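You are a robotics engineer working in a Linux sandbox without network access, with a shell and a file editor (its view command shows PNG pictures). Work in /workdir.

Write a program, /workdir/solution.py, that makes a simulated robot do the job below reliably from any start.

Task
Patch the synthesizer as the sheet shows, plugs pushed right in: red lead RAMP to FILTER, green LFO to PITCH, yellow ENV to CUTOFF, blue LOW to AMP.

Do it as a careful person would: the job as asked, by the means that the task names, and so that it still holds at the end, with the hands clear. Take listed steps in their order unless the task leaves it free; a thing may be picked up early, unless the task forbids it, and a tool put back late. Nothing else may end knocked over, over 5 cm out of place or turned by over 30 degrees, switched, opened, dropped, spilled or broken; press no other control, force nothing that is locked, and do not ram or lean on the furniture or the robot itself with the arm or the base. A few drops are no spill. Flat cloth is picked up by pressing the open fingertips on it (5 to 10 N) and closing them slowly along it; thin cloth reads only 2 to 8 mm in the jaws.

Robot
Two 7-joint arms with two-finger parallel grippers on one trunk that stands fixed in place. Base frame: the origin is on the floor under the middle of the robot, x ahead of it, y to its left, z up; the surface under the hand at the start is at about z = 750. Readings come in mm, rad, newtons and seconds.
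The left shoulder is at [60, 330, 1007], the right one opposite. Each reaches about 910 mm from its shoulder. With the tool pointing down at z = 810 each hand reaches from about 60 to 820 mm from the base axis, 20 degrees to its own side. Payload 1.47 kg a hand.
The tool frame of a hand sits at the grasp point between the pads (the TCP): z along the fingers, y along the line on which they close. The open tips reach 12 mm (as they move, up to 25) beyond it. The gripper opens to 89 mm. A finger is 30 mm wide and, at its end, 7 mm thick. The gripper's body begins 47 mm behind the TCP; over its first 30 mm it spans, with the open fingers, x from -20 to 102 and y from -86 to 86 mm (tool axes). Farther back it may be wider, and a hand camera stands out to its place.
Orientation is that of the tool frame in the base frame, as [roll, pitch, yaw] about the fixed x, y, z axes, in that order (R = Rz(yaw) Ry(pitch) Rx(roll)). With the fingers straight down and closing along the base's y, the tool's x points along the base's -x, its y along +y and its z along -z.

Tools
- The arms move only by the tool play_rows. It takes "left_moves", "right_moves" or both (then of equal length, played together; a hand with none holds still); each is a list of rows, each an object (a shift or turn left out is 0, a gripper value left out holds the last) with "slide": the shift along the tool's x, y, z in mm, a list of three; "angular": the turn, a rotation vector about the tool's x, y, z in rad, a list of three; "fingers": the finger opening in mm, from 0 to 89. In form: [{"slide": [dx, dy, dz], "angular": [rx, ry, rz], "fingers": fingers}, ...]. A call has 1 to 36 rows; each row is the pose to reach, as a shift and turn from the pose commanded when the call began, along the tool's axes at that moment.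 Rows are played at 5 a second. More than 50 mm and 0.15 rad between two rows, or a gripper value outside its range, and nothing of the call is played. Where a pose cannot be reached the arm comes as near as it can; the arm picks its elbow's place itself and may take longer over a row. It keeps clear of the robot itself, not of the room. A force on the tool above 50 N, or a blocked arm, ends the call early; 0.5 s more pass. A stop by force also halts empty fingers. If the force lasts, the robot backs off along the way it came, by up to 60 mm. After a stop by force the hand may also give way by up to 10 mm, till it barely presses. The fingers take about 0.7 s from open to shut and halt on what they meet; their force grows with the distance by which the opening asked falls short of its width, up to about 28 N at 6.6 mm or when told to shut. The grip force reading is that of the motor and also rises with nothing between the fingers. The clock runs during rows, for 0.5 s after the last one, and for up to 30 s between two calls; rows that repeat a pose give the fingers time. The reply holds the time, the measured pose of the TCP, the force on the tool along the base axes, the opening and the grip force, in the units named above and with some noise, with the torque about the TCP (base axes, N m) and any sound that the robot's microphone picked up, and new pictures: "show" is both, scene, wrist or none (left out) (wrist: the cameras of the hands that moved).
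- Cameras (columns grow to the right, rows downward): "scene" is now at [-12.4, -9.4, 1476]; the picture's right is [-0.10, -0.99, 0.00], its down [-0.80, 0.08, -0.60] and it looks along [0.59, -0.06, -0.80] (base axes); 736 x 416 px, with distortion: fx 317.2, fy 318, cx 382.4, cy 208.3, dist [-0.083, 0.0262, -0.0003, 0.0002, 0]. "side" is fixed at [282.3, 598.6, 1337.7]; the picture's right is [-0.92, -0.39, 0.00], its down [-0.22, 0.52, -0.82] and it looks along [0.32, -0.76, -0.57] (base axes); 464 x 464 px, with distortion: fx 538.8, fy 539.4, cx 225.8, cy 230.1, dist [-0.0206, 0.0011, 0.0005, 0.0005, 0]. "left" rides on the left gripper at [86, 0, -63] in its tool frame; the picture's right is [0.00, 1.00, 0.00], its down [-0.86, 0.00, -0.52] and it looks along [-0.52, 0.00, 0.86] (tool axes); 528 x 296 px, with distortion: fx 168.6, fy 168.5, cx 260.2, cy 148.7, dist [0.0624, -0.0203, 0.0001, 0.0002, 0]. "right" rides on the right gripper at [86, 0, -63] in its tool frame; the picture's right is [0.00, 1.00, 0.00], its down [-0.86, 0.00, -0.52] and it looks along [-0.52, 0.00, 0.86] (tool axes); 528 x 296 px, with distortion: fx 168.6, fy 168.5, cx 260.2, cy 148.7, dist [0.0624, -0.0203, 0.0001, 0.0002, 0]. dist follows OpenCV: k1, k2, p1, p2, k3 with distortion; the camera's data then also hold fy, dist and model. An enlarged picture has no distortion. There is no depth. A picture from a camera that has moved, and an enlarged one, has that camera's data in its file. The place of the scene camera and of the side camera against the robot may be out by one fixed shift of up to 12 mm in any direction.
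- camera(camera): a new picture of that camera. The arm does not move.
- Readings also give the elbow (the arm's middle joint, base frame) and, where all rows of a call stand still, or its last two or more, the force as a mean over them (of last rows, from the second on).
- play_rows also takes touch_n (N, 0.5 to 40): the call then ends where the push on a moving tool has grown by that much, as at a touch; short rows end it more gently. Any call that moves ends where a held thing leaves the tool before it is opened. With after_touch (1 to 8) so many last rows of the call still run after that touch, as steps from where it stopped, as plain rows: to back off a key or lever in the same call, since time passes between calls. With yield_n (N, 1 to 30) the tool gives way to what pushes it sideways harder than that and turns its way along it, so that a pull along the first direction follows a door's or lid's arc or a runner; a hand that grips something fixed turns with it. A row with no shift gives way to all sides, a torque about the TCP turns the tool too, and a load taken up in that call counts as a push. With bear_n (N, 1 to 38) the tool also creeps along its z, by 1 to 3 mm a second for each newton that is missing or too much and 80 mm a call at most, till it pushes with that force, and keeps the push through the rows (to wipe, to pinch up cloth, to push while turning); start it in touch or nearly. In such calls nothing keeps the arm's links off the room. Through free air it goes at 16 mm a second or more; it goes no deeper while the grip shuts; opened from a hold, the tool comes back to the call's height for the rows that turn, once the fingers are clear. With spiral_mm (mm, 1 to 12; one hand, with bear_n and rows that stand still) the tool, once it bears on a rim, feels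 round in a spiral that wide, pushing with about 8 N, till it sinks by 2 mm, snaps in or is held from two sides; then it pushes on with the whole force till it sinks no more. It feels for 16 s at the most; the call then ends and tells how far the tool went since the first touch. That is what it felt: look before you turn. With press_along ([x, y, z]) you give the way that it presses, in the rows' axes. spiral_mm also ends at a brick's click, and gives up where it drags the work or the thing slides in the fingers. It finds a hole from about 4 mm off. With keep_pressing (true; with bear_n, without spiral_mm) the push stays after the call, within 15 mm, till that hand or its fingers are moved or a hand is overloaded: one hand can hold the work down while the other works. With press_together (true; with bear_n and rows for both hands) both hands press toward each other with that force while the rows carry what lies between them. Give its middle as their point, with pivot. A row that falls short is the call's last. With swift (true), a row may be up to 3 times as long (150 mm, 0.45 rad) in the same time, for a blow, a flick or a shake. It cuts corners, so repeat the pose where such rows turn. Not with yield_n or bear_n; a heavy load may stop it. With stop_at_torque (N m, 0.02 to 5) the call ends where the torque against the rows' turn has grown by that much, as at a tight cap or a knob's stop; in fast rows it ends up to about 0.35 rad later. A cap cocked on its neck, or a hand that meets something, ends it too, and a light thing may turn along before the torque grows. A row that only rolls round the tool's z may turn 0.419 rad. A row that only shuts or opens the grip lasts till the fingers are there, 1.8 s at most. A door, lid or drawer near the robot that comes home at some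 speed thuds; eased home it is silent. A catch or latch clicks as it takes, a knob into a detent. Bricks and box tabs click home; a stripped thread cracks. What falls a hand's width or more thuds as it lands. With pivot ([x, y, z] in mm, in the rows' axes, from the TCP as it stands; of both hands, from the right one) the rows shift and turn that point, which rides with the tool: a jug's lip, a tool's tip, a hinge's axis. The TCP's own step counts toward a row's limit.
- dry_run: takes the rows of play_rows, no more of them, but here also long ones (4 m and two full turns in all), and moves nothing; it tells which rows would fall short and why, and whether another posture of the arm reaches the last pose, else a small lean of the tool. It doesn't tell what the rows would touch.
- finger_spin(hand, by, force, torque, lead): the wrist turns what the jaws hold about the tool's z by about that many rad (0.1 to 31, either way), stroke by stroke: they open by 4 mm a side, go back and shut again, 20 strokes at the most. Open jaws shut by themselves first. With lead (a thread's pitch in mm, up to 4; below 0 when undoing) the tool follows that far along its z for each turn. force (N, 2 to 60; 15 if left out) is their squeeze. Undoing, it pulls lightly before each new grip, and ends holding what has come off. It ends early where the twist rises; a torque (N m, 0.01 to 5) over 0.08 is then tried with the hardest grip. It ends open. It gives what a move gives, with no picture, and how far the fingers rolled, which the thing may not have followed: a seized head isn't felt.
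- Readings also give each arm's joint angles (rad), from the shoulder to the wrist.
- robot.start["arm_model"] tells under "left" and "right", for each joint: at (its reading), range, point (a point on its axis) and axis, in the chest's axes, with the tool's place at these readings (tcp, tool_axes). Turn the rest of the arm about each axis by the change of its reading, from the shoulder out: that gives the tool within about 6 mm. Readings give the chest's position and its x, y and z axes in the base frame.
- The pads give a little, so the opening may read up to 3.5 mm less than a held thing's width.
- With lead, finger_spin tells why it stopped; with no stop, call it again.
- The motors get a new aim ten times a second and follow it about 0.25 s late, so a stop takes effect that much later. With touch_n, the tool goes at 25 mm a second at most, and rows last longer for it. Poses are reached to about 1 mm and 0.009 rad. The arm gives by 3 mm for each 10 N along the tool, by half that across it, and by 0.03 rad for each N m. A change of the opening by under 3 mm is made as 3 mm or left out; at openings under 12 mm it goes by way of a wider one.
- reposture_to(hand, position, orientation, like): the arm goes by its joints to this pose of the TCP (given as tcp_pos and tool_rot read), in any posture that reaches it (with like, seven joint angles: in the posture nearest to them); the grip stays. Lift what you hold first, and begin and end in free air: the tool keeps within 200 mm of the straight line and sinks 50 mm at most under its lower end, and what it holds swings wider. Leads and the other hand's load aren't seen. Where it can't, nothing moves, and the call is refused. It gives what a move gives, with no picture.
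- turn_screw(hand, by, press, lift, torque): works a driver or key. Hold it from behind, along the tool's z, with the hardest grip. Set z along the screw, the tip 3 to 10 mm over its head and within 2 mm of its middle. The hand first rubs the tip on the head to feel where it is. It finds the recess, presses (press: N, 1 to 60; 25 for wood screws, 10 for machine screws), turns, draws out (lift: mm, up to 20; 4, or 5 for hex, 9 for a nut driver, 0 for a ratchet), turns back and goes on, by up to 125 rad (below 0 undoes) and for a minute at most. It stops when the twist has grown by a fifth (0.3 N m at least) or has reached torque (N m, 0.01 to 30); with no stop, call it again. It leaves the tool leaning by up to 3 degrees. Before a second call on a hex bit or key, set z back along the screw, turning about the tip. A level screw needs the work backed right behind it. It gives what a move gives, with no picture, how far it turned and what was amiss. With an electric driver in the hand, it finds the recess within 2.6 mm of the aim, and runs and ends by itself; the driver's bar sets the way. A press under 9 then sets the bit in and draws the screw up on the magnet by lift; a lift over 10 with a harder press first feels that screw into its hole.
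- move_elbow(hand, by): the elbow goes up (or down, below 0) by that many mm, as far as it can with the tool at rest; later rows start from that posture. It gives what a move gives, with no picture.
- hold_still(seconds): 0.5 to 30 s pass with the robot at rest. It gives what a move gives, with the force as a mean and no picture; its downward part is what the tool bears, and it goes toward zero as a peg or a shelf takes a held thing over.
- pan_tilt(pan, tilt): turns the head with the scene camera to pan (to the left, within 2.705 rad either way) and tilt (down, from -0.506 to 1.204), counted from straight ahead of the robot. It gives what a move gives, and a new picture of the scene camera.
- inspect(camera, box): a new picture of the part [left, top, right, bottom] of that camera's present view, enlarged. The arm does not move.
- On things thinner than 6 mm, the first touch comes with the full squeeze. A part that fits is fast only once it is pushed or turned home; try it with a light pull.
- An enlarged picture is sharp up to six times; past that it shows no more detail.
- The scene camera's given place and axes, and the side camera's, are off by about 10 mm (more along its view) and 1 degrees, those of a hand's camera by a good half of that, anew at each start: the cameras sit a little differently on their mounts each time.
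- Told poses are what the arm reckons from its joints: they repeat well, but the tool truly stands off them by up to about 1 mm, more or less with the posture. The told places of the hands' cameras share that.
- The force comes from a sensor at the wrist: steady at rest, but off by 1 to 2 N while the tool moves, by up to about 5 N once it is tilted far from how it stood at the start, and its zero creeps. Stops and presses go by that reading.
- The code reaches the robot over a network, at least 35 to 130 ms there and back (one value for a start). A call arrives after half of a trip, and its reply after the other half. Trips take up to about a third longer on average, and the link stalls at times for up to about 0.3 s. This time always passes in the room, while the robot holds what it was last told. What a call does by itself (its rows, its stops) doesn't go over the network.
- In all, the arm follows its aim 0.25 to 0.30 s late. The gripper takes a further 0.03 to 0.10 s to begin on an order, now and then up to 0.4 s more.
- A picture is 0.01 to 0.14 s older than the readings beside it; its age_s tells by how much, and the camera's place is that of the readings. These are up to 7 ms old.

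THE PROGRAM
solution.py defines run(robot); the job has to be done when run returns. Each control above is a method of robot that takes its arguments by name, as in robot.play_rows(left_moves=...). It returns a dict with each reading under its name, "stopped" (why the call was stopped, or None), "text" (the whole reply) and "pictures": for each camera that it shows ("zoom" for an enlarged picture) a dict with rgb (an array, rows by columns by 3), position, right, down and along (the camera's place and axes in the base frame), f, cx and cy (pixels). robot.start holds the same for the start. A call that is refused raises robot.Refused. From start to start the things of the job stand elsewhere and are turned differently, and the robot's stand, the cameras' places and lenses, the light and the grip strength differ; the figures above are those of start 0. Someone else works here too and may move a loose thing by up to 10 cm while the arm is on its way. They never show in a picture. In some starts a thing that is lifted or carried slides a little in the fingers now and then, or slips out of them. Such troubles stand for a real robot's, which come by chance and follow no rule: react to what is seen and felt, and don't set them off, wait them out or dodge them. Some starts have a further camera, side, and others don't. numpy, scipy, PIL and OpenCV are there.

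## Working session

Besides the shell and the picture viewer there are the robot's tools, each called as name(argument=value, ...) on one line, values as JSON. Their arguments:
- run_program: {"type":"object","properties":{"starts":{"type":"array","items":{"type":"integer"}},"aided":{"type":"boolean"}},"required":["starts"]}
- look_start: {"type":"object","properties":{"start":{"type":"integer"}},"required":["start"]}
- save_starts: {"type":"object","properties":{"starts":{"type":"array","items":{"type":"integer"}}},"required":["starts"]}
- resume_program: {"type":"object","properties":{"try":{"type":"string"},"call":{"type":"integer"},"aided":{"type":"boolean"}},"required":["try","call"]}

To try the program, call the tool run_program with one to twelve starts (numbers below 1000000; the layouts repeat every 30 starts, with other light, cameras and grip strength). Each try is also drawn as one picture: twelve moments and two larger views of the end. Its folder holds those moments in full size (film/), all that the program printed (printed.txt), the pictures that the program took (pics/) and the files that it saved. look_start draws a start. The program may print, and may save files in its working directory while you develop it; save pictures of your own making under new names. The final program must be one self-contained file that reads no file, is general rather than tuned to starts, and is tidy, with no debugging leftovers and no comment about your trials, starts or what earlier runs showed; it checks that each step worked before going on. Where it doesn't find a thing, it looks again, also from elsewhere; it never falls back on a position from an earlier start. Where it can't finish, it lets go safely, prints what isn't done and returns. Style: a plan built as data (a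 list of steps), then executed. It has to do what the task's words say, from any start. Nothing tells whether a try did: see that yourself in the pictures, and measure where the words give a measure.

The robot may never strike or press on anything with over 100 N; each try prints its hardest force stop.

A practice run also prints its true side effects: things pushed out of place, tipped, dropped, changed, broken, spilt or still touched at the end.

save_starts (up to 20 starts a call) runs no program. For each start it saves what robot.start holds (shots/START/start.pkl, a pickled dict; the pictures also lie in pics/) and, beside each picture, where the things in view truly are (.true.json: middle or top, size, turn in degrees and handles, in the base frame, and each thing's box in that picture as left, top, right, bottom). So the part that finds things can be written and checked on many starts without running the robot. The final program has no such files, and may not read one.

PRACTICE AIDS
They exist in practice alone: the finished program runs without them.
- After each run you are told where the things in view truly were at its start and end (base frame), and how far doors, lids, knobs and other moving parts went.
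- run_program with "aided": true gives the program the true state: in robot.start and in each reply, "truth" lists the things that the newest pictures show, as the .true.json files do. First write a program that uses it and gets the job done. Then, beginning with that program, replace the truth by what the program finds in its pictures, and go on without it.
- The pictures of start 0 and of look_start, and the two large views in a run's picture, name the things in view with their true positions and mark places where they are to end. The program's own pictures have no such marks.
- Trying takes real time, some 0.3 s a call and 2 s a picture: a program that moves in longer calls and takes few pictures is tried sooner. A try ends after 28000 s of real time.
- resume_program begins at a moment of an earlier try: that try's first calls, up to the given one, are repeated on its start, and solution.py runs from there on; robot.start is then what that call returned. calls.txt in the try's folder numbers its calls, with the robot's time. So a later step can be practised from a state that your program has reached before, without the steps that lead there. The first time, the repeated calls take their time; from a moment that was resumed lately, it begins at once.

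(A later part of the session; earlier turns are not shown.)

run_program(starts=[5,7,13,18,21,24,1,2,8,10,12,15], aided=true)

```text
start 5: the program ran to its end; ended at 1234 s after 540 calls; force stops 0; side effects: none; picture: runs/025_start5/film.png
truly, at the start (base frame, mm): red patch lead middle [623.0, 289.0, 753.0]; red plug middle [494.0, 317.0, 757.0], turned 87.0 degrees; red plug middle [492.0, 275.0, 757.0], turned 87.0 degrees; green patch lead middle [610.0, 141.0, 753.0]; green plug middle [481.0, 117.0, 757.0], turned 110.0 degrees; green plug middle [495.0, 78.0, 757.0], turned 110.0 degrees; yellow patch lead middle [631.0, -130.0, 753.0]; yellow plug middle [502.0, -97.0, 757.0], turned 94.0 degrees; yellow plug middle [504.0, -139.0, 757.0], turned 94.0 degrees; blue patch lead middle [736.0, -340.0, 753.0]; blue plug middle [627.0, -267.0, 757.0], turned 66.0 degrees; blue plug middle [610.0, -305.0, 757.0], turned 66.0 degrees; synthesizer level knob middle [716.0, -71.0, 814.0], turned to 135.0 degrees (shut 0.0, open 270.0); patch synthesizer middle [672.0, 19.0, 779.0], turned -97.0 degrees; synthesizer tune knob middle [738.0, 95.0, 814.0], turned to 135.0 degrees (shut 0.0, open 270.0); synthesizer decay knob middle [724.0, -16.0, 814.0], turned to 135.0 degrees (shut 0.0, open 270.0)
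truly, at the end (base frame, mm): red patch lead middle [679.0, 121.0, 839.0]; red plug middle [651.0, 108.0, 813.0], turned -139.0 degrees; red plug middle [588.0, 91.0, 813.0], turned -18.0 degrees; green patch lead middle [664.0, 56.0, 888.0]; green plug middle [608.0, 29.0, 813.0], turned -34.0 degrees; green plug middle [610.0, 131.0, 813.0], turned -12.0 degrees; yellow patch lead middle [388.0, 19.0, 808.0]; yellow plug middle [544.0, 13.0, 828.0], turned -177.0 degrees; yellow plug middle [254.0, 40.0, 668.0], turned 20.0 degrees; blue patch lead middle [736.0, -340.0, 753.0]; blue plug middle [627.0, -267.0, 757.0], turned 66.0 degrees; blue plug middle [610.0, -305.0, 757.0], turned 66.0 degrees
truly, parts that move: synthesizer level knob turns from 0 (shut) to 270 (open) degrees: 135 at the start, 135 to 135 on the way, 135 at the end; synthesizer tune knob turns from 0 (shut) to 270 (open) degrees: 135 at the start, 135 to 135 on the way, 135 at the end; synthesizer decay knob turns from 0 (shut) to 270 (open) degrees: 135 at the start, 135 to 135 on the way, 135 at the end; synthesizer speed knob turns from 0 (shut) to 270 (open) degrees: 135 at the start, 135 to 135 on the way, 135 at the end
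push a green plug into LFO: the green plug did not snap into LFO
push a yellow plug into CUTOFF: the lead slipped out of the right hand
push a yellow plug into CUTOFF: the yellow plug has turned between the pads
push a yellow plug into CUTOFF: the lead slipped out of the right hand
push a yellow plug into CUTOFF: the hand's camera does not show the plug where it was seen
push a yellow plug into CUTOFF: the hand's camera does not show the plug where it was seen
push a yellow plug into CUTOFF: the hand's camera does not show the plug where it was seen
push a yellow plug into CUTOFF: the hand's camera does not show the plug where it was seen
push a yellow plug into CUTOFF: the cord is caught
Not done: push a yellow plug into CUTOFF; push a yellow plug into ENV; push a blue plug into AMP; push a blue plug into LOW

start 7: the program ran to its end; ended at 1008 s after 443 calls; force stops 0; side effects: none; picture: runs/025_start7/film.png
truly, at the start (base frame, mm): red patch lead middle [505.0, 252.0, 753.0]; red plug middle [378.0, 215.0, 757.0], turned 115.0 degrees; red plug middle [396.0, 177.0, 757.0], turned 115.0 degrees; green patch lead middle [715.0, 144.0, 753.0]; green plug middle [590.0, 183.0, 757.0], turned 81.0 degrees; green plug middle [583.0, 142.0, 757.0], turned 81.0 degrees; yellow patch lead middle [516.0, -129.0, 753.0]; yellow plug middle [393.0, -83.0, 757.0], turned 79.0 degrees; yellow plug middle [384.0, -124.0, 757.0], turned 79.0 degrees; blue patch lead middle [548.0, -207.0, 753.0]; blue plug middle [417.0, -201.0, 757.0], turned 97.0 degrees; blue plug middle [421.0, -242.0, 757.0], turned 97.0 degrees; synthesizer tune knob middle [621.0, 63.0, 814.0], turned to 135.0 degrees (shut 0.0, open 270.0); synthesizer speed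 knob middle [624.0, 8.0, 814.0], turned to 135.0 degrees (shut 0.0, open 270.0); patch synthesizer middle [570.0, -23.0, 779.0], turned -87.0 degrees; synthesizer level knob middle [630.0, -104.0, 814.0], turned to 135.0 degrees (shut 0.0, open 270.0)
truly, at the end (base frame, mm): red patch lead middle [532.0, 64.0, 831.0]; red plug middle [564.0, 68.0, 813.0], turned -45.0 degrees; red plug middle [518.0, 20.0, 813.0], turned 5.0 degrees; green patch lead middle [594.0, 54.0, 890.0]; green plug middle [516.0, 65.0, 813.0], turned 127.0 degrees; green plug middle [568.0, -22.0, 813.0], turned 123.0 degrees; yellow patch lead middle [606.0, -39.0, 885.0]; yellow plug middle [523.0, -69.0, 813.0], turned -165.0 degrees; yellow plug middle [570.0, -67.0, 813.0], turned -113.0 degrees; blue patch lead middle [589.0, -61.0, 885.0]; blue plug middle [525.0, -114.0, 813.0], turned -162.0 degrees; blue plug middle [573.0, -112.0, 813.0], turned -70.0 degrees
truly, parts that move: synthesizer tune knob turns from 0 (shut) to 270 (open) degrees: 135 at the start, 135 to 135 on the way, 135 at the end; synthesizer speed knob turns from 0 (shut) to 270 (open) degrees: 135 at the start, 135 to 135 on the way, 135 at the end; synthesizer level knob turns from 0 (shut) to 270 (open) degrees: 135 at the start, 135 to 135 on the way, 135 at the end; synthesizer decay knob turns from 0 (shut) to 270 (open) degrees: 135 at the start, 135 to 135 on the way, 135 at the end
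push a green plug into PITCH: the green plug did not snap into PITCH
push a green plug into LFO: the green plug did not snap into LFO
The synthesizer is patched.

start 13: the program ran to its end; ended at 1097 s after 479 calls; force stops 0; side effects: none; picture: runs/025_start13/film.png
truly, at the start (base frame, mm): red patch lead middle [699.0, 147.0, 753.0]; red plug middle [591.0, 222.0, 757.0], turned 65.0 degrees; red plug middle [573.0, 184.0, 757.0], turned 65.0 degrees; green patch lead middle [539.0, 77.0, 762.0]; green plug middle [425.0, 126.0, 757.0], turned 72.0 degrees; green plug middle [411.0, 84.0, 757.0], turned 72.0 degrees; yellow patch lead middle [701.0, -260.0, 753.0]; yellow plug middle [587.0, -247.0, 757.0], turned 102.0 degrees; yellow plug middle [595.0, -288.0, 757.0], turned 102.0 degrees; blue patch lead middle [621.0, -320.0, 753.0]; blue plug middle [492.0, -317.0, 757.0], turned 126.0 degrees; blue plug middle [517.0, -351.0, 757.0], turned 126.0 degrees; synthesizer level knob middle [563.0, -163.0, 814.0], turned to 135.0 degrees (shut 0.0, open 270.0); synthesizer tune knob middle [555.0, 5.0, 814.0], turned to 135.0 degrees (shut 0.0, open 270.0); synthesizer decay knob middle [560.0, -107.0, 814.0], turned to 135.0 degrees (shut 0.0, open 270.0); patch synthesizer middle [503.0, -82.0, 779.0], turned -87.0 degrees
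truly, at the end (base frame, mm): red patch lead middle [512.0, -72.0, 840.0]; red plug middle [499.0, 8.0, 813.0], turned -43.0 degrees; red plug middle [453.0, -39.0, 813.0], turned -2.0 degrees; green patch lead middle [430.0, -58.0, 846.0]; green plug middle [451.0, 6.0, 813.0], turned -66.0 degrees; green plug middle [503.0, -82.0, 813.0], turned 34.0 degrees; yellow patch lead middle [449.0, -97.0, 838.0]; yellow plug middle [457.0, -129.0, 813.0], turned -154.0 degrees; yellow plug middle [505.0, -127.0, 813.0], turned -156.0 degrees; blue patch lead middle [491.0, -102.0, 871.0]; blue plug middle [459.0, -174.0, 813.0], turned -151.0 degrees; blue plug middle [507.0, -171.0, 813.0], turned 10.0 degrees; synthesizer level knob middle [562.0, -163.0, 814.0], turned to 135.0 degrees (shut 0.0, open 270.0)
truly, parts that move: synthesizer level knob turns from 0 (shut) to 270 (open) degrees: 135 at the start, 135 to 135 on the way, 135 at the end; synthesizer tune knob turns from 0 (shut) to 270 (open) degrees: 135 at the start, 135 to 135 on the way, 135 at the end; synthesizer decay knob turns from 0 (shut) to 270 (open) degrees: 135 at the start, 135 to 135 on the way, 135 at the end; synthesizer speed knob turns from 0 (shut) to 270 (open) degrees: 135 at the start, 135 to 135 on the way, 135 at the end
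push a green plug into PITCH: the green plug did not snap into PITCH
push a green plug into LFO: the green plug did not snap into LFO
push a yellow plug into ENV: the yellow plug did not snap into ENV
The synthesizer is patched.

start 18: the program ran to its end; ended at 972 s after 431 calls; force stops 0; side effects: none; picture: runs/025_start18/film.png
truly, at the start (base frame, mm): red patch lead middle [569.0, 178.0, 753.0]; red plug middle [458.0, 250.0, 757.0], turned 66.0 degrees; red plug middle [441.0, 212.0, 757.0], turned 66.0 degrees; green patch lead middle [553.0, 179.0, 756.0]; green plug middle [466.0, 153.0, 757.0], turned 70.0 degrees; green plug middle [452.0, 113.0, 757.0], turned 70.0 degrees; yellow patch lead middle [767.0, -136.0, 773.0]; yellow plug middle [678.0, -155.0, 757.0], turned 103.0 degrees; yellow plug middle [687.0, -195.0, 757.0], turned 103.0 degrees; blue patch lead middle [735.0, -262.0, 753.0]; blue plug middle [612.0, -276.0, 757.0], turned 102.0 degrees; blue plug middle [621.0, -317.0, 757.0], turned 102.0 degrees; synthesizer tune knob middle [666.0, 96.0, 814.0], turned to 135.0 degrees (shut 0.0, open 270.0); synthesizer level knob middle [661.0, -72.0, 814.0], turned to 135.0 degrees (shut 0.0, open 270.0); patch synthesizer middle [608.0, 13.0, 779.0], turned -92.0 degrees; synthesizer speed knob middle [665.0, 40.0, 814.0], turned to 135.0 degrees (shut 0.0, open 270.0)
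truly, at the end (base frame, mm): red patch lead middle [630.0, 29.0, 858.0]; red plug middle [558.0, 58.0, 813.0], turned 5.0 degrees; red plug middle [608.0, 102.0, 813.0], turned 32.0 degrees; green patch lead middle [646.0, 85.0, 844.0]; green plug middle [560.0, 103.0, 813.0], turned 7.0 degrees; green plug middle [605.0, 12.0, 813.0], turned 114.0 degrees; yellow patch lead middle [586.0, 11.0, 881.0]; yellow plug middle [604.0, -33.0, 813.0], turned -163.0 degrees; yellow plug middle [556.0, -32.0, 813.0], turned 51.0 degrees; blue patch lead middle [518.0, -69.0, 878.0]; blue plug middle [603.0, -78.0, 813.0], turned 140.0 degrees; blue plug middle [555.0, -77.0, 813.0], turned -157.0 degrees
truly, parts that move: synthesizer tune knob turns from 0 (shut) to 270 (open) degrees: 135 at the start, 134.9 to 135 on the way, 134.9 at the end; synthesizer level knob turns from 0 (shut) to 270 (open) degrees: 135 at the start, 135 to 135 on the way, 135 at the end; synthesizer speed knob turns from 0 (shut) to 270 (open) degrees: 135 at the start, 135 to 135 on the way, 135 at the end; synthesizer decay knob turns from 0 (shut) to 270 (open) degrees: 135 at the start, 135 to 135 on the way, 135 at the end
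push a blue plug into AMP: the blue plug did not snap into AMP
The synthesizer is patched.

start 21: the program ran to its end; ended at 1735 s after 735 calls; force stops 0; side effects: none; picture: runs/025_start21/film.png
truly, at the start (base frame, mm): red patch lead middle [810.0, 238.0, 753.0]; red plug middle [699.0, 308.0, 757.0], turned 67.0 degrees; red plug middle [682.0, 270.0, 757.0], turned 67.0 degrees; green patch lead middle [619.0, 233.0, 753.0]; green plug middle [498.0, 209.0, 757.0], turned 111.0 degrees; green plug middle [514.0, 171.0, 757.0], turned 111.0 degrees; yellow patch lead middle [634.0, -160.0, 753.0]; yellow plug middle [511.0, -114.0, 757.0], turned 79.0 degrees; yellow plug middle [503.0, -155.0, 757.0], turned 79.0 degrees; blue patch lead middle [812.0, -193.0, 756.0]; blue plug middle [740.0, -209.0, 757.0], turned 97.0 degrees; blue plug middle [746.0, -251.0, 757.0], turned 97.0 degrees; synthesizer tune knob middle [708.0, 104.0, 814.0], turned to 135.0 degrees (shut 0.0, open 270.0); patch synthesizer middle [652.0, 20.0, 779.0], turned -90.0 degrees; synthesizer speed knob middle [708.0, 48.0, 814.0], turned to 135.0 degrees (shut 0.0, open 270.0); synthesizer decay knob middle [708.0, -8.0, 814.0], turned to 135.0 degrees (shut 0.0, open 270.0)
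truly, at the end (base frame, mm): red patch lead middle [670.0, 31.0, 855.0]; red plug middle [604.0, 65.0, 813.0], turned 120.0 degrees; red plug middle [652.0, 110.0, 813.0], turned 144.0 degrees; green patch lead middle [642.0, 91.0, 842.0]; green plug middle [604.0, 110.0, 813.0], turned -9.0 degrees; green plug middle [652.0, 20.0, 813.0], turned -58.0 degrees; yellow patch lead middle [649.0, 42.0, 884.0]; yellow plug middle [652.0, -25.0, 813.0], turned 122.0 degrees; yellow plug middle [604.0, -25.0, 813.0], turned -170.0 degrees; blue patch lead middle [624.0, -132.0, 784.0]; blue plug middle [615.0, -175.0, 757.0], turned 144.0 degrees; blue plug middle [604.0, -70.0, 813.0], turned -6.0 degrees
truly, parts that move: synthesizer tune knob turns from 0 (shut) to 270 (open) degrees: 135 at the start, 135 to 135 on the way, 135 at the end; synthesizer speed knob turns from 0 (shut) to 270 (open) degrees: 135 at the start, 135 to 135 on the way, 135 at the end; synthesizer decay knob turns from 0 (shut) to 270 (open) degrees: 135 at the start, 134.9 to 135 on the way, 134.9 at the end; synthesizer level knob turns from 0 (shut) to 270 (open) degrees: 135 at the start, 135 to 135 on the way, 135 at the end
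push a blue plug into LOW: the lead slipped out of the right hand
push a blue plug into AMP: the blue plug did not snap into AMP
push a blue plug into LOW: a finger came down on something beside the plug
push a blue plug into LOW: the hand's camera does not show the plug where it was seen
push a blue plug into LOW: the hand's camera does not show the plug where it was seen
Not done: push a blue plug into LOW

start 24: the program ran to its end; ended at 1549 s after 724 calls; force stops 0; side effects: none; picture: runs/025_start24/film.png
truly, at the start (base frame, mm): red patch lead middle [725.0, 110.0, 753.0]; red plug middle [604.0, 162.0, 757.0], turned 76.0 degrees; red plug middle [594.0, 121.0, 757.0], turned 76.0 degrees; green patch lead middle [527.0, -102.0, 753.0]; green plug middle [403.0, -58.0, 757.0], turned 79.0 degrees; green plug middle [395.0, -99.0, 757.0], turned 79.0 degrees; yellow patch lead middle [549.0, -256.0, 753.0]; yellow plug middle [420.0, -282.0, 757.0], turned 110.0 degrees; yellow plug middle [435.0, -321.0, 757.0], turned 110.0 degrees; blue patch lead middle [705.0, -398.0, 753.0]; blue plug middle [590.0, -372.0, 757.0], turned 86.0 degrees; blue plug middle [587.0, -413.0, 757.0], turned 86.0 degrees; synthesizer tune knob middle [642.0, -36.0, 814.0], turned to 135.0 degrees (shut 0.0, open 270.0); synthesizer level knob middle [646.0, -204.0, 814.0], turned to 135.0 degrees (shut 0.0, open 270.0); synthesizer speed knob middle [643.0, -92.0, 814.0], turned to 135.0 degrees (shut 0.0, open 270.0); synthesizer decay knob middle [645.0, -148.0, 814.0], turned to 135.0 degrees (shut 0.0, open 270.0)
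truly, at the end (base frame, mm): red patch lead middle [607.0, -89.0, 861.0]; red plug middle [584.0, -30.0, 813.0], turned 156.0 degrees; red plug middle [537.0, -76.0, 813.0], turned -7.0 degrees; green patch lead middle [594.0, -75.0, 924.0]; green plug middle [536.0, -31.0, 813.0], turned -4.0 degrees; green plug middle [586.0, -120.0, 813.0], turned 126.0 degrees; yellow patch lead middle [622.0, -146.0, 845.0]; yellow plug middle [539.0, -166.0, 813.0], turned 7.0 degrees; yellow plug middle [587.0, -165.0, 813.0], turned 32.0 degrees; blue patch lead middle [593.0, -189.0, 900.0]; blue plug middle [588.0, -210.0, 813.0], turned -8.0 degrees; blue plug middle [540.0, -211.0, 813.0], turned 131.0 degrees
truly, parts that move: synthesizer tune knob turns from 0 (shut) to 270 (open) degrees: 135 at the start, 135 to 135 on the way, 135 at the end; synthesizer level knob turns from 0 (shut) to 270 (open) degrees: 135 at the start, 135 to 225.5 on the way, 218.5 at the end; synthesizer speed knob turns from 0 (shut) to 270 (open) degrees: 135 at the start, 135 to 135 on the way, 135 at the end; synthesizer decay knob turns from 0 (shut) to 270 (open) degrees: 135 at the start, 135 to 135 on the way, 135 at the end
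push a red plug into RAMP: the RAMP jack is not where it was
push a green plug into PITCH: the right hand cannot reach its goal
push a yellow plug into CUTOFF: the CUTOFF jack is not where it was
push a yellow plug into ENV: the ENV jack is not where it was
push a yellow plug into ENV: the yellow plug has turned between the pads
push a yellow plug into ENV: the yellow plug did not snap into ENV
push a yellow plug into ENV: the yellow plug did not snap into ENV
push a blue plug into AMP: the AMP jack is not where it was
push a blue plug into LOW: the blue plug did not snap into LOW
The synthesizer is patched.

start 1: the program ran to its end; ended at 877 s after 405 calls; force stops 0; side effects: none; picture: runs/025_start1/film.png
truly, at the start (base frame, mm): red patch lead middle [504.0, 188.0, 753.0]; red plug middle [387.0, 127.0, 757.0], turned 127.0 degrees; red plug middle [412.0, 94.0, 757.0], turned 127.0 degrees; green patch lead middle [766.0, 59.0, 753.0]; green plug middle [637.0, 87.0, 757.0], turned 87.0 degrees; green plug middle [635.0, 45.0, 757.0], turned 87.0 degrees; yellow patch lead middle [513.0, -323.0, 753.0]; yellow plug middle [399.0, -257.0, 757.0], turned 69.0 degrees; yellow plug middle [384.0, -296.0, 757.0], turned 69.0 degrees; blue patch lead middle [647.0, -471.0, 753.0]; blue plug middle [527.0, -416.0, 757.0], turned 74.0 degrees; blue plug middle [516.0, -456.0, 757.0], turned 74.0 degrees; synthesizer tune knob middle [592.0, -54.0, 814.0], turned to 135.0 degrees (shut 0.0, open 270.0); synthesizer speed knob middle [594.0, -110.0, 814.0], turned to 135.0 degrees (shut 0.0, open 270.0); patch synthesizer middle [539.0, -139.0, 779.0], turned -88.0 degrees; synthesizer level knob middle [597.0, -221.0, 814.0],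 turned to 135.0 degrees (shut 0.0, open 270.0)
truly, at the end (base frame, mm): red patch lead middle [554.0, -116.0, 862.0]; red plug middle [536.0, -49.0, 813.0], turned -162.0 degrees; red plug middle [490.0, -96.0, 813.0], turned -2.0 degrees; green patch lead middle [573.0, -75.0, 890.0]; green plug middle [539.0, -139.0, 813.0], turned 20.0 degrees; green plug middle [488.0, -51.0, 813.0], turned -18.0 degrees; yellow patch lead middle [513.0, -118.0, 878.0]; yellow plug middle [540.0, -184.0, 813.0], turned -6.0 degrees; yellow plug middle [492.0, -186.0, 813.0], turned -163.0 degrees; blue patch lead middle [532.0, -167.0, 897.0]; blue plug middle [494.0, -230.0, 813.0], turned -159.0 degrees; blue plug middle [542.0, -229.0, 813.0], turned -74.0 degrees; synthesizer level knob middle [597.0, -221.0, 814.0], turned to 135.0 degrees (shut 0.0, open 270.0); synthesizer decay knob middle [596.0, -166.0, 814.0], turned to 135.0 degrees (shut 0.0, open 270.0)
truly, parts that move: synthesizer tune knob turns from 0 (shut) to 270 (open) degrees: 135 at the start, 135 to 135 on the way, 135 at the end; synthesizer speed knob turns from 0 (shut) to 270 (open) degrees: 135 at the start, 135 to 135 on the way, 135 at the end; synthesizer level knob turns from 0 (shut) to 270 (open) degrees: 135 at the start, 135 to 135 on the way, 135 at the end; synthesizer decay knob turns from 0 (shut) to 270 (open) degrees: 135 at the start, 135 to 135 on the way, 135 at the end
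push a red plug into RAMP: the red plug did not snap into RAMP
push a yellow plug into ENV: the hand's camera does not show the plug where it was seen
The synthesizer is patched.

start 2: the program ran to its end; ended at 835 s after 366 calls; force stops 0; side effects: none; picture: runs/025_start2/film.png
truly, at the start (base frame, mm): red patch lead middle [563.0, 264.0, 753.0]; red plug middle [431.0, 262.0, 757.0], turned 101.0 degrees; red plug middle [439.0, 220.0, 757.0], turned 101.0 degrees; green patch lead middle [769.0, 203.0, 753.0]; green plug middle [644.0, 242.0, 757.0], turned 82.0 degrees; green plug middle [638.0, 201.0, 757.0], turned 82.0 degrees; yellow patch lead middle [728.0, -166.0, 761.0]; yellow plug middle [598.0, -143.0, 757.0], turned 93.0 degrees; yellow plug middle [601.0, -187.0, 757.0], turned 94.0 degrees; blue patch lead middle [584.0, -158.0, 753.0]; blue plug middle [463.0, -208.0, 757.0], turned 122.0 degrees; blue plug middle [485.0, -244.0, 757.0], turned 122.0 degrees; synthesizer level knob middle [664.0, -64.0, 814.0], turned to 135.0 degrees (shut 0.0, open 270.0); synthesizer tune knob middle [666.0, 104.0, 814.0], turned to 135.0 degrees (shut 0.0, open 270.0); synthesizer decay knob middle [665.0, -8.0, 814.0], turned to 135.0 degrees (shut 0.0, open 270.0); synthesizer speed knob middle [666.0, 48.0, 814.0], turned to 135.0 degrees (shut 0.0, open 270.0)
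truly, at the end (base frame, mm): red patch lead middle [618.0, 33.0, 849.0]; red plug middle [609.0, 111.0, 813.0], turned -80.0 degrees; red plug middle [561.0, 67.0, 813.0], turned 8.0 degrees; green patch lead middle [565.0, 22.0, 840.0]; green plug middle [561.0, 111.0, 813.0], turned -1.0 degrees; green plug middle [608.0, 21.0, 813.0], turned 154.0 degrees; yellow patch lead middle [594.0, 42.0, 890.0]; yellow plug middle [608.0, -24.0, 813.0], turned 107.0 degrees; yellow plug middle [560.0, -23.0, 813.0], turned -168.0 degrees; blue patch lead middle [583.0, -1.0, 893.0]; blue plug middle [607.0, -69.0, 813.0], turned 154.0 degrees; blue plug middle [559.0, -68.0, 813.0], turned -172.0 degrees
truly, parts that move: synthesizer level knob turns from 0 (shut) to 270 (open) degrees: 135 at the start, 135 to 135 on the way, 135 at the end; synthesizer tune knob turns from 0 (shut) to 270 (open) degrees: 135 at the start, 135 to 135 on the way, 135 at the end; synthesizer decay knob turns from 0 (shut) to 270 (open) degrees: 135 at the start, 135 to 135 on the way, 135 at the end; synthesizer speed knob turns from 0 (shut) to 270 (open) degrees: 135 at the start, 135 to 135 on the way, 135 at the end
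The synthesizer is patched.

start 8: the program ran to its end; ended at 1639 s after 729 calls; force stops 0; side effects: none; picture: runs/025_start8/film.png
truly, at the start (base frame, mm): red patch lead middle [724.0, 246.0, 753.0]; red plug middle [594.0, 226.0, 757.0], turned 108.0 degrees; red plug middle [607.0, 186.0, 757.0], turned 108.0 degrees; green patch lead middle [622.0, 122.0, 753.0]; green plug middle [497.0, 164.0, 757.0], turned 80.0 degrees; green plug middle [490.0, 123.0, 757.0], turned 80.0 degrees; yellow patch lead middle [675.0, -263.0, 753.0]; yellow plug middle [549.0, -242.0, 757.0], turned 91.0 degrees; yellow plug middle [550.0, -284.0, 757.0], turned 91.0 degrees; blue patch lead middle [702.0, -391.0, 753.0]; blue plug middle [626.0, -339.0, 757.0], turned 61.0 degrees; blue plug middle [605.0, -375.0, 757.0], turned 61.0 degrees; synthesizer level knob middle [590.0, -158.0, 814.0], turned to 135.0 degrees (shut 0.0, open 270.0); synthesizer decay knob middle [588.0, -102.0, 814.0], turned to 135.0 degrees (shut 0.0, open 270.0); patch synthesizer middle [531.0, -76.0, 779.0], turned -88.0 degrees; synthesizer tune knob middle [583.0, 10.0, 814.0], turned to 135.0 degrees (shut 0.0, open 270.0)
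truly, at the end (base frame, mm): red patch lead middle [495.0, 123.0, 837.0]; red plug middle [447.0, 164.0, 813.0], turned -8.0 degrees; red plug middle [501.0, 202.0, 813.0], turned 44.0 degrees; green patch lead middle [518.0, 195.0, 907.0]; green plug middle [489.0, 113.0, 813.0], turned 1.0 degrees; green plug middle [453.0, 209.0, 813.0], turned 155.0 degrees; yellow patch lead middle [494.0, 112.0, 883.0]; yellow plug middle [436.0, 75.0, 813.0], turned 71.0 degrees; yellow plug middle [483.0, 68.0, 813.0], turned -141.0 degrees; blue patch lead middle [415.0, 37.0, 874.0]; blue plug middle [478.0, 24.0, 813.0], turned -64.0 degrees; blue plug middle [430.0, 30.0, 813.0], turned -137.0 degrees; synthesizer tune knob middle [556.0, 189.0, 814.0], turned to 135.0 degrees (shut 0.0, open 270.0); synthesizer speed knob middle [548.0, 134.0, 814.0], turned to 135.0 degrees (shut 0.0, open 270.0); patch synthesizer middle [489.0, 113.0, 779.0], turned -97.0 degrees
truly, parts that move: synthesizer level knob turns from 0 (shut) to 270 (open) degrees: 135 at the start, 135 to 135 on the way, 135 at the end; synthesizer decay knob turns from 0 (shut) to 270 (open) degrees: 135 at the start, 134.8 to 135 on the way, 134.9 at the end; synthesizer tune knob turns from 0 (shut) to 270 (open) degrees: 135 at the start, 135 to 135 on the way, 135 at the end; synthesizer speed knob turns from 0 (shut) to 270 (open) degrees: 135 at the start, 135 to 135 on the way, 135 at the end
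push a yellow plug into CUTOFF: the yellow plug did not snap into CUTOFF
push a yellow plug into CUTOFF: the yellow plug did not snap into CUTOFF
push a yellow plug into ENV: the yellow plug did not snap into ENV
push a blue plug into AMP: the blue plug has turned between the pads
push a blue plug into AMP: the blue plug has turned between the pads
push a blue plug into AMP: the blue plug has turned between the pads
push a blue plug into AMP: the blue plug has turned between the pads
push a blue plug into AMP: the blue plug has turned between the pads
The synthesizer is patched.

start 10: the program ran to its end; ended at 1060 s after 469 calls; force stops 0; side effects: none; picture: runs/025_start10/film.png
truly, at the start (base frame, mm): red patch lead middle [690.0, 247.0, 753.0]; red plug middle [572.0, 305.0, 757.0], turned 73.0 degrees; red plug middle [560.0, 265.0, 757.0], turned 73.0 degrees; green patch lead middle [561.0, 132.0, 753.0]; green plug middle [437.0, 174.0, 757.0], turned 80.0 degrees; green plug middle [430.0, 133.0, 757.0], turned 80.0 degrees; yellow patch lead middle [683.0, -207.0, 753.0]; yellow plug middle [562.0, -188.0, 757.0], turned 101.0 degrees; yellow plug middle [570.0, -229.0, 757.0], turned 101.0 degrees; blue patch lead middle [583.0, -369.0, 753.0]; blue plug middle [466.0, -311.0, 757.0], turned 73.0 degrees; blue plug middle [453.0, -351.0, 757.0], turned 73.0 degrees; synthesizer level knob middle [629.0, -110.0, 814.0], turned to 135.0 degrees (shut 0.0, open 270.0); synthesizer decay knob middle [630.0, -55.0, 814.0], turned to 135.0 degrees (shut 0.0, open 270.0); patch synthesizer middle [575.0, -25.0, 779.0], turned -92.0 degrees; synthesizer speed knob middle [632.0, 1.0, 814.0], turned to 135.0 degrees (shut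 0.0, open 270.0)
truly, at the end (base frame, mm): red patch lead middle [775.0, 510.0, 845.0]; red plug middle [720.0, 435.0, 813.0], turned 50.0 degrees; red plug middle [762.0, 486.0, 813.0], turned 60.0 degrees; green patch lead middle [729.0, 422.0, 833.0]; green plug middle [773.0, 397.0, 813.0], turned 156.0 degrees; green plug middle [714.0, 480.0, 813.0], turned -40.0 degrees; yellow patch lead middle [620.0, 274.0, 800.0]; yellow plug middle [731.0, 346.0, 814.0], turned -164.0 degrees; yellow plug middle [490.0, 211.0, 757.0], turned -153.0 degrees; blue patch lead middle [586.0, -356.0, 753.0]; blue plug middle [465.0, -310.0, 757.0], turned 74.0 degrees; blue plug middle [452.0, -350.0, 757.0], turned 85.0 degrees
truly, parts that move: synthesizer level knob turns from 0 (shut) to 270 (open) degrees: 135 at the start, 135 to 135 on the way, 135 at the end; synthesizer decay knob turns from 0 (shut) to 270 (open) degrees: 135 at the start, 135 to 135 on the way, 135 at the end; synthesizer speed knob turns from 0 (shut) to 270 (open) degrees: 135 at the start, 135 to 135 on the way, 135 at the end; synthesizer tune knob turns from 0 (shut) to 270 (open) degrees: 135 at the start, 135 to 135 on the way, 135 at the end
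push a red plug into FILTER: the red plug has turned between the pads
push a green plug into LFO: the green plug has turned between the pads
push a yellow plug into CUTOFF: the lead slipped out of the right hand
push a yellow plug into CUTOFF: the lead slipped out of the right hand
push a yellow plug into CUTOFF: there is no room for the fingers round the yellow plug
push a yellow plug into CUTOFF: the lead slipped out of the left hand
push a yellow plug into CUTOFF: the synthesizer's jacks are not in view
calibrate the cameras on the synthesizer's panel: the synthesizer's jacks are not in view
calibrate the cameras on the synthesizer's panel: the synthesizer's jacks are not in view
calibrate the cameras on the synthesizer's panel: the synthesizer's jacks are not in view
calibrate the cameras on the synthesizer's panel: the synthesizer's jacks are not in view
calibrate the cameras on the synthesizer's panel: the synthesizer's jacks are not in view
calibrate the cameras on the synthesizer's panel: the synthesizer's jacks are not in view
calibrate the cameras on the synthesizer's panel: the synthesizer's jacks are not in view
calibrate the cameras on the synthesizer's panel: the synthesizer's jacks are not in view
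calibrate the cameras on the synthesizer's panel: the synthesizer's jacks are not in view
Not done: calibrate the cameras on the synthesizer's panel; push a yellow plug into CUTOFF; push a yellow plug into ENV; push a blue plug into AMP; push a blue plug into LOW

start 12: the program ran to its end; ended at 812 s after 356 calls; force stops 0; side effects: none; picture: runs/025_start12/film.png
truly, at the start (base frame, mm): red patch lead middle [554.0, 142.0, 753.0]; red plug middle [457.0, 228.0, 757.0], turned 62.0 degrees; red plug middle [433.0, 195.0, 757.0], turned 57.0 degrees; green patch lead middle [587.0, 100.0, 755.0]; green plug middle [460.0, 138.0, 757.0], turned 80.0 degrees; green plug middle [457.0, 97.0, 757.0], turned 82.0 degrees; yellow patch lead middle [545.0, -347.0, 759.0]; yellow plug middle [445.0, -263.0, 757.0], turned 59.0 degrees; yellow plug middle [423.0, -299.0, 757.0], turned 59.0 degrees; blue patch lead middle [661.0, -281.0, 753.0]; blue plug middle [545.0, -343.0, 757.0], turned 127.0 degrees; blue plug middle [571.0, -376.0, 757.0], turned 127.0 degrees; synthesizer tune knob middle [614.0, 9.0, 814.0], turned to 135.0 degrees (shut 0.0, open 270.0); synthesizer speed knob middle [611.0, -47.0, 814.0], turned to 135.0 degrees (shut 0.0, open 270.0); patch synthesizer middle [554.0, -72.0, 779.0], turned -93.0 degrees; synthesizer level knob middle [605.0, -159.0, 814.0], turned to 135.0 degrees (shut 0.0, open 270.0)
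truly, at the end (base frame, mm): red patch lead middle [559.0, -66.0, 845.0]; red plug middle [509.0, -25.0, 813.0], turned -6.0 degrees; red plug middle [559.0, 17.0, 813.0], turned 93.0 degrees; green patch lead middle [493.0, -31.0, 851.0]; green plug middle [511.0, 20.0, 813.0], turned -7.0 degrees; green plug middle [554.0, -72.0, 813.0], turned -50.0 degrees; yellow patch lead middle [574.0, -67.0, 851.0]; yellow plug middle [504.0, -115.0, 813.0], turned -176.0 degrees; yellow plug middle [552.0, -117.0, 813.0], turned -82.0 degrees; blue patch lead middle [585.0, -171.0, 831.0]; blue plug middle [501.0, -160.0, 813.0], turned -168.0 degrees; blue plug middle [549.0, -162.0, 813.0], turned -85.0 degrees
truly, parts that move: synthesizer tune knob turns from 0 (shut) to 270 (open) degrees: 135 at the start, 135 to 135 on the way, 135 at the end; synthesizer speed knob turns from 0 (shut) to 270 (open) degrees: 135 at the start, 135 to 135 on the way, 135 at the end; synthesizer level knob turns from 0 (shut) to 270 (open) degrees: 135 at the start, 135 to 135 on the way, 135 at the end; synthesizer decay knob turns from 0 (shut) to 270 (open) degrees: 135 at the start, 135 to 135 on the way, 135 at the end
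The synthesizer is patched.

start 15: the program ran to its end; ended at 956 s after 424 calls; force stops 0; side effects: none; picture: runs/025_start15/film.png
truly, at the start (base frame, mm): red patch lead middle [765.0, 300.0, 753.0]; red plug middle [642.0, 252.0, 757.0], turned 120.0 degrees; red plug middle [664.0, 216.0, 757.0], turned 120.0 degrees; green patch lead middle [741.0, 117.0, 753.0]; green plug middle [610.0, 121.0, 757.0], turned 97.0 degrees; green plug middle [615.0, 80.0, 757.0], turned 97.0 degrees; yellow patch lead middle [636.0, -250.0, 753.0]; yellow plug middle [509.0, -216.0, 757.0], turned 84.0 degrees; yellow plug middle [505.0, -258.0, 757.0], turned 84.0 degrees; blue patch lead middle [794.0, -438.0, 753.0]; blue plug middle [694.0, -354.0, 757.0], turned 59.0 degrees; blue plug middle [672.0, -390.0, 757.0], turned 59.0 degrees
truly, at the end (base frame, mm): red patch lead middle [611.0, -18.0, 826.0]; red plug middle [678.0, 7.0, 813.0], turned 129.0 degrees; red plug middle [629.0, -36.0, 813.0], turned 75.0 degrees; green patch lead middle [630.0, -80.0, 839.0]; green plug middle [630.0, 9.0, 813.0], turned -14.0 degrees; green plug middle [675.0, -83.0, 813.0], turned 165.0 degrees; yellow patch lead middle [661.0, -58.0, 883.0]; yellow plug middle [673.0, -127.0, 813.0], turned 118.0 degrees; yellow plug middle [625.0, -126.0, 813.0], turned -179.0 degrees; blue patch lead middle [589.0, -140.0, 868.0]; blue plug middle [672.0, -172.0, 813.0], turned 111.0 degrees; blue plug middle [624.0, -171.0, 813.0], turned -166.0 degrees
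truly, parts that move: synthesizer tune knob turns from 0 (shut) to 270 (open) degrees: 135 at the start, 135 to 135 on the way, 135 at the end; synthesizer speed knob turns from 0 (shut) to 270 (open) degrees: 135 at the start, 135 to 135 on the way, 135 at the end; synthesizer decay knob turns from 0 (shut) to 270 (open) degrees: 135 at the start, 135 to 135 on the way, 135 at the end; synthesizer level knob turns from 0 (shut) to 270 (open) degrees: 135 at the start, 135 to 135 on the way, 135 at the end
push a red plug into FILTER: the FILTER jack is not where it was
push a red plug into RAMP: the RAMP jack is not where it was
The synthesizer is patched.
```

```bash
cd /workdir; tmp/o.sh 025_10 025_8 025_24 | cut -c1-260; python3 tmp/fh.py 025 2>&1 | tail -50 | cut -c1-900
```

```text
#### 025_10
36 FILTER l L9 (564,307) lay(325,29) az-90 sw17 0.67 R put(341,-150,779) | 68 the red plug has turned between the pads
73 FILTER r L15 (322,-124) lay(404,-139) az-30 t1 h(0,-1,21) ok
112 RAMP r L15 (390,-134) az-22 t1 h(0,-1,21) ok
142 PITCH l L9 (421,134) CAUGHT lifted lay(326,74) az-90 sw10 0.59 t1 h(-2,-1,17) ok
195 LFO | 195 FORCED | 202 *  455.0 unplug play_rows l [531.7, 88.2, 872.5] F[-0.2, 0.8, 0.0] op 14.0 26.7 q[-0.3  0.6  0.4  2.1  1.4  1.3 -2.6] {'touch_n':  | 203 UNPLUGGED left lay(334,10) az-90 sw16 0.6 put(353,170,782) | 220 the green plug has turned betwe
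225 PITCH l L21 (321,187) lay(338,137) az-90 t2 h(-2,0,18) ok
263 LFO l L9 (380,160) az23 J? t1 CORD h(0,1,18) ok
295 CUTOFF r L9 10.0, 28, 3.5 (557,-189) lay(322,-61) az97 t3 h(-4,2,20) ok | 327 the lead slipped out of the right hand
333 CUTOFF r L9 (372,-64) | 350 *  826.7 lay_out reposture_to r [283.0, -246.0, 1189.1] F[-1.2, -1.2, -0.3] op 0.0 21.5 q[ 0.2 -0.8 -0.2  2.1  0.4  1.8 -1.5]  thu | 350 the lead slipped out of the right hand
355 CUTOFF | 360 no grasp | 360 there is no room for the fingers round the ye
364 CUTOFF r L15 (596,-383) CAUGHT CAUGHT CAUGHT CAUGHT lifted lay(330,-125) put(338,-282,814)
417 CUTOFF l L21 (296,-359) | 435 *  1011.4 put_down reposture_to l [473.5, -156.7, 896.3] F[-6.6, -7.2, 0.2] op 0.0 22.0 q[ 0.8  0.6 -0.   1.5  0.4  1.   1.5]   st | 435 the lead slipped out of the left hand | 441 the synthesizer's jacks are not in view | 444
#### 025_8
36 FILTER l L9 (587,224) lay(279,-10) az-97 t1 h(0,1,19) ok
75 RAMP | 75 FORCED | 82 *  173.9 unplug play_rows l [484.3, -11.9, 872.5] F[0.6, 0.9, -0.2] op 13.9 27.8 q[ 0.1  0.5  0.2  2.1  1.6  1.3 -2.6] {'touch_n': | 83 UNPLUGGED left lay(282,-74) az-97 t1 h(-1,0,19) ok
108 RAMP l L15 (256,-19) az-83 sw8 0.58 t1 h(0,0,19) [132: 843.0 NO] ok
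144 PITCH l L15 (483,124) lay(277,35) az-97 sw6 0.59 t1 h(-1,-1,14) ok
183 LFO l L9 (348,30) az22 t0 CORD h(-3,2,18) ok | 211 *  488.5 take_stock reposture_to l [339.8, 344.7, 1129.8] F[-0.8, 0.1, -0.2] op 23.5 0.0 q[-0.4 -0.7  0.2  2.1  0.1  1.7 -0.2]  po
214 PITCH l L15 (341,346) az-75 sw10 0.68 t1 h(0,0,19) ok
244 CUTOFF r L9 (544,-241) R lay(252,162) az97 t3 h(2,2,23) [278: 851.3 NO] R put(281,-5,778) | 287 the yellow plug did not snap into CUTOFF
292 CUTOFF r L9 (252,25) lay(234,100) az98 t3 h(0,1,22) [323: 843.8 NO] [328: 845.8 NO] R put(321,-81,778) | 337 the yellow plug did not snap into CUTOFF
342 CUTOFF r L9 (206,92) lay(236,36) az97 J? t1 h(0,0,22) ok
379 ENV r L15 (287,-15) az83 J? t2 CORD h(0,0,21) [402: 843.3 NO] [407: 848.4 NO] put(442,-118,780) | 416 the yellow plug did not snap into ENV
421 ENV | 431 pinch [483.6  68.4 806. ] 0 ('right', array([484. ,  65.2, 835.8]), array(3.1))
439 ENV l L15 (424,-77) az82 J? t1 CORD h(0,0,20) ok
469 AMP r L15 (621,-334) lay(246,117) az105 sw3 0.53 R put(318,-79,780) | 502 the blue plug has turned between the pads
507 AMP r L15 (247,6) lay(228,56) az105 sw4 0.54 R put(316,-104,780) | 539 the blue plug has turned between the pads
544 AMP r L15 (294,-113) lay(230,-8) az105 sw5 0.53 R put(397,-114,780) | 576 the blue plug has turned between the pads
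581 AMP r L15 (368,-118) lay(252,-69) az105 sw4 0.46 R put(437,-119,780) | 613 the blue plug has turned between the pads
618 AMP r L15 (348,-79) lay(282,170) az75 sw2 0.54 R put(249,41,781) | 649 the blue plug has turned between the pads
654 AMP r L15 (288,50) lay(246,117) az105 sw3 0.58 J? t0 h(-1,0,23) ok
691 LOW r L9 (311,7) az105 sw3 0.57 t1 h(0,2,21) ok | 721 !! The synthesizer is patched.
#### 025_24
35 FILTER l L9 (586,123) lay(354,11) az-97 t1 h(-1,0,19) ok
74 RAMP r L-25 0.0, 20, 6.0 RELOC(432,-24) put(340,68,781)
99 RAMP r L9 (349,71) az-60 J? put(556,119,779) | 125 the RAMP jack is not where it was
130 RAMP l L9 (533,122) R az-90 t1 h(-3,-1,13) ok
162 PITCH l L9 (387,-98) CAUGHT | 180 the right hand cannot reach its goal
185 PITCH l L3 (395,-56) CAUGHT lifted lay(334,-38) az-98 t1 h(-2,-2,17) ok
238 LFO l L9 (357,-34) az15 t1 h(0,0,18) ok
269 CUTOFF r L9 (415,-283) CAUGHT lifted lay(339,-141) az97 J? R put(355,18,780) | 316 the CUTOFF jack is not where it was
321 CUTOFF l L9 (328,36) R lay(391,-24) az15 t1 h(-1,0,18) ok
362 ENV | 362 FORCED | 369 *  798.4 unplug play_rows r [544.5, -185.7, 872.9] F[0.9, -2.9, -1.8] op 13.9 28.0 q[-0.4  0.7  0.2  1.8  1.1  1.6 -2.5] {'touch_n | 370 UNPLUGGED right lay(339,-203) az90 J? t0 h(0,2,18) ok
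395 ENV r L9 (406,-216) az75 J? put(485,-388,779) | 421 the ENV jack is not where it was
426 ENV r L9 (465,-392) az75 sw2 0.55 put(484,-388,778) | 450 the yellow plug has turned between the pads
455 ENV r L21 (470,-377) az105 J? t1 CORD h(0,0,20) [478: 833.7 NO] sw5 0.59 [483: 831.7 NO] put(444,-340,780) | 491 the yellow plug did not snap into ENV
496 ENV | 499 pinch [ 587.  -163.6  805.8] 0 None
503 ENV r L9 (449,-337) az75 J? t2 h(0,-1,22) [526: 833.3 NO] sw10 0.69 [531: 834.3 NO] R put(360,-28,778) | 540 the yellow plug did not snap into ENV
545 ENV r L9 (345,-37) az75 J? t1 h(0,-1,22) ok
575 AMP r L9 (581,-412) lay(336,-215) az98 J? put(446,-363,778) | 607 the AMP jack is not where it was
612 AMP r L15 (409,-362) lay(344,-151) az68 J? t1 h(0,0,13) ok
650 LOW r L3 (414,-235) az105 t1 h(-2,1,19) [673: 830.5 NO] sw23 0.97 put(560,-388,777) | 683 the blue plug did not snap into LOW
688 LOW r L9 (549,-393) az75 J? t1 h(-2,1,15) ok | 720 !! The synthesizer is patched.
12:347  T29 S19/4x P-2!
13:97  T20 P-0!
13:136  T30 S21/3 P10
13:212  T20 P0
13:324  T25 S18/1x P-4
13:364  T27 S19/1x P-2!
13:468  T20 P-2!
15:164  T24 S11/1 P3
15:207  T30 S20/2 P10
15:243  T25 S16/0x P-3!
15:414  T22 P-1!
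18:111  T19 P-1!
18:195  T19 P-1!
18:235  T31 S22/1 P15
18:301  T18 P-4
18:345  T30 S21/4 P20
18:389  T29 S19/2x P-4!
18:420  T29 S20/4x P-1!
2:98  T19 P-1!
2:357  T22 P0!
21:270  T21 P1!
21:340  T23 S20/2x P-2!
21:474  T31 S21/5 P14
21:581  T32 S22/2 P14
21:629  T24 S21/5x P1!
21:725  T20 P0!
24:229  T27 S17/2x P-2!
24:260  T18 P-2!
24:386  T25 S18/1x P-2!
24:477  T30 S20/0 P-1
24:525  T22 P3
24:566  T22 P-0!
24:672  T30 S19/2 P3
5:66  T28 S19/2x P-0!
5:149  T30 S20/2 P9
5:185  T30 S20/1 P10
5:280  T29 S20/1 P11
7:171  T30 S21/2 P19
7:214  T29 S19/3x P-6!
7:245  T31 S22/1 P19
7:281  T19 P-1!
8:131  T28 S19/1 P10
8:205  T26 S18/3x P-1!
8:235  T19 P-4!
8:277  T32 S23/3 P20
8:322  T32 S22/1 P13
8:370  T22 P1!
8:401  T21 P11
8:460  T20 P-2!
8:682  T23 P-1!
```

```bash
cd /workdir && f(){ echo "## $1"; sed -n $2p runs/025_start$1/calls.log | sed 's/ q\[[^]]*\]//; s/(.* hand): //; s/; the commanded.*//' | cut -c1-190; }; f 8 203,211; f 10 320,328; f 10 431,436; f 8 274,279; f 7 168,173; f 18 342,347
```

```text
## 8
203 443.9 find_hole play_rows l [513.7, -84.6, 865.3] F[-0.6, -0.4, -1.3] op 13.7 27.4 {'touch_n': 4.0}   
204 447.2 find_hole play_rows l [512.8, -84.7, 856.2] F[-1.1, -1.0, -1.1] op 13.7 28.0 {'touch_n': 3.0}  stopped in row 13 the force on the tool changed by as much as was asked
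205 465.2 find_hole play_rows l [510.4, -83.4, 849.0] F[4.0, -6.0, 1.5] op 13.7 27.6 {'bear_n': 4.0}   [[-2.0, 1.3, -1.6]]
206 472.3 push_home play_rows l [511.1, -83.5, 829.9] F[-1.5, -2.3, 20.8] op 13.7 27.7 {'touch_n': 28.0} snap  
207 474.8 insert play_rows l [511.1, -83.5, 830.2] F[-0.8, -0.3, 0.2] op 23.5 0.2    
208 476.6 insert play_rows l [480.3, -91.1, 828.8] F[0.1, -0.3, -0.1] op 23.5 0.0    
209 482.9 insert play_rows l [390.9, -126.3, 924.7] F[-0.7, -0.7, -1.0] op 23.5 0.1 {'touch_n': 4.0}   
210 484.8 take_stock play_rows l [390.9, -126.4, 950.6] F[-0.6, -0.4, -1.2] op 23.5 0.0 {'touch_n': 8.0}   
211 488.5 take_stock reposture_to l [339.8, 344.7, 1129.8] F[-0.8, 0.1, -0.2] op 23.5 0.0  pop, thud  
## 10
320 737.2 carry play_rows r [529.1, -90.2, 925.2] F[-3.0, -2.4, -0.3] op 13.6 27.0    
321 None aim inspect 
322 None aim inspect 
323 740.5 insert play_rows r [529.3, -92.2, 872.9] F[-2.8, -2.5, -0.3] op 13.6 27.0 {'touch_n': 6.0}   
324 741.7 find_hole play_rows r [530.0, -92.0, 866.3] F[-2.9, -2.3, -0.1] op 13.6 27.0 {'touch_n': 4.0}   
325 744.6 find_hole play_rows r [529.7, -91.0, 860.4] F[-3.0, -2.5, 0.0] op 13.6 27.2 {'touch_n': 3.0}  stopped in row 11 the force on the tool changed by as much as was asked
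326 763.1 find_hole play_rows r [528.3, -96.3, 850.8] F[0.2, -0.4, 3.8] op 13.6 27.2 {'bear_n': 4.0}   [[-1.2, -4.8, -1.0]]
327 770.5 push_home play_rows r [528.5, -100.3, 824.1] F[-4.5, -9.2, 16.9] op 0.0 20.6 {'touch_n': 28.0} snap  
328 773.0 take_stock play_rows r [528.5, -100.6, 824.3] F[-2.8, -2.5, 0.9] op 30.0 0.1    
## 10
431 1001.4 raise_lead play_rows l [304.0, -330.9, 900.3] F[-0.4, -0.4, 0.2] op 13.6 26.5 {'touch_n': 4.0}   
432 1004.9 raise_lead play_rows l [306.0, -335.2, 965.1] F[-0.9, -0.4, 0.7] op 13.6 27.5 {'touch_n': 4.0}   
433 1005.8 raise_lead play_rows l [306.0, -334.9, 964.6] F[-0.9, 0.0, 0.4] op 13.6 26.8 {'touch_n': 4.0}   
434 1009.6 put_down reposture_to l [698.3, 618.9, 1071.7] F[-0.6, -7.4, -4.3] op 14.0 27.3    
435 1011.4 put_down reposture_to l [473.5, -156.7, 896.3] F[-6.6, -7.2, 0.2] op 0.0 22.0   stopped the held thing left the tool
436 1013.1 take_stock play_rows l [487.5, -146.3, 897.3] F[-0.5, -0.5, 0.9] op 30.0 0.0    
## 8
274 616.4 insert play_rows r [438.3, 55.7, 872.6] F[0.1, 0.5, -0.2] op 13.9 27.7 {'touch_n': 6.0}   
275 617.6 find_hole play_rows r [439.0, 55.5, 866.1] F[0.7, 0.6, -0.5] op 13.9 27.6 {'touch_n': 4.0}   
276 619.7 find_hole play_rows r [438.9, 55.3, 863.1] F[-0.1, 0.7, 0.3] op 13.9 28.0 {'touch_n': 3.0}  stopped in row 7 the force on the tool changed by as much as was asked
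277 625.7 find_hole play_rows r [436.0, 57.1, 854.0] F[0.7, 0.4, 0.4] op 13.9 28.3 {'bear_n': 4.0}  stopped in row 4 it sank and bears again, or is held from two sides
278 629.9 push_home play_rows r [436.3, 57.1, 851.3] F[0.8, 1.9, 0.2] op 13.9 28.3 {'touch_n': 28.0}  stopped in row 18 the force on the tool changed by as much as was asked
279 632.6 insert play_rows r [435.8, 56.6, 885.7] F[-0.1, 0.4, -0.6] op 13.9 27.7    
## 7
168 369.8 insert play_rows l [520.9, 84.0, 872.3] F[-1.9, 0.4, -1.1] op 13.5 28.4 {'touch_n': 6.0}   
169 371.1 find_hole play_rows l [520.7, 84.3, 866.4] F[-2.0, 0.2, -1.1] op 13.5 28.0 {'touch_n': 4.0}   
170 373.9 find_hole play_rows l [520.4, 84.0, 860.7] F[-1.8, 0.3, -0.5] op 13.5 27.8 {'touch_n': 3.0}  stopped in row 11 the force on the tool changed by as much as was asked
171 379.9 find_hole play_rows l [519.6, 82.1, 852.0] F[-1.5, -0.1, 0.0] op 13.5 27.8 {'bear_n': 4.0}  stopped in row 4 it sank and bears again, or is held from two sides
172 383.8 push_home play_rows l [519.5, 82.4, 849.9] F[-1.7, 0.4, -1.2] op 13.5 27.7 {'touch_n': 28.0}  stopped in row 17 the force on the tool changed by as much as was asked
173 386.4 insert play_rows l [518.6, 82.3, 884.1] F[-2.0, 0.2, -1.2] op 14.0 27.5    
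## 18
342 744.8 insert play_rows r [555.5, -97.3, 875.0] F[-1.7, 0.4, -0.4] op 13.7 28.3 {'touch_n': 6.0}   
343 746.0 find_hole play_rows r [556.4, -97.5, 867.0] F[-1.9, 0.3, -0.4] op 13.7 28.0 {'touch_n': 4.0}   
344 748.4 find_hole play_rows r [556.7, -97.6, 862.7] F[-1.5, 0.4, 0.3] op 13.7 27.8 {'touch_n': 3.0}  stopped in row 9 the force on the tool changed by as much as was asked
345 753.8 find_hole play_rows r [556.4, -93.5, 853.9] F[-1.4, 0.4, 0.4] op 13.7 28.0 {'bear_n': 4.0}  stopped in row 4 it sank and bears again, or is held from two sides
346 757.8 push_home play_rows r [556.7, -93.1, 852.2] F[-2.3, 0.4, 0.0] op 14.1 28.1 {'touch_n': 28.0}  stopped in row 17 the force on the tool changed by as much as was asked
347 760.4 insert play_rows r [556.4, -92.8, 887.0] F[-1.8, 0.0, -0.6] op 13.7 28.1    
```

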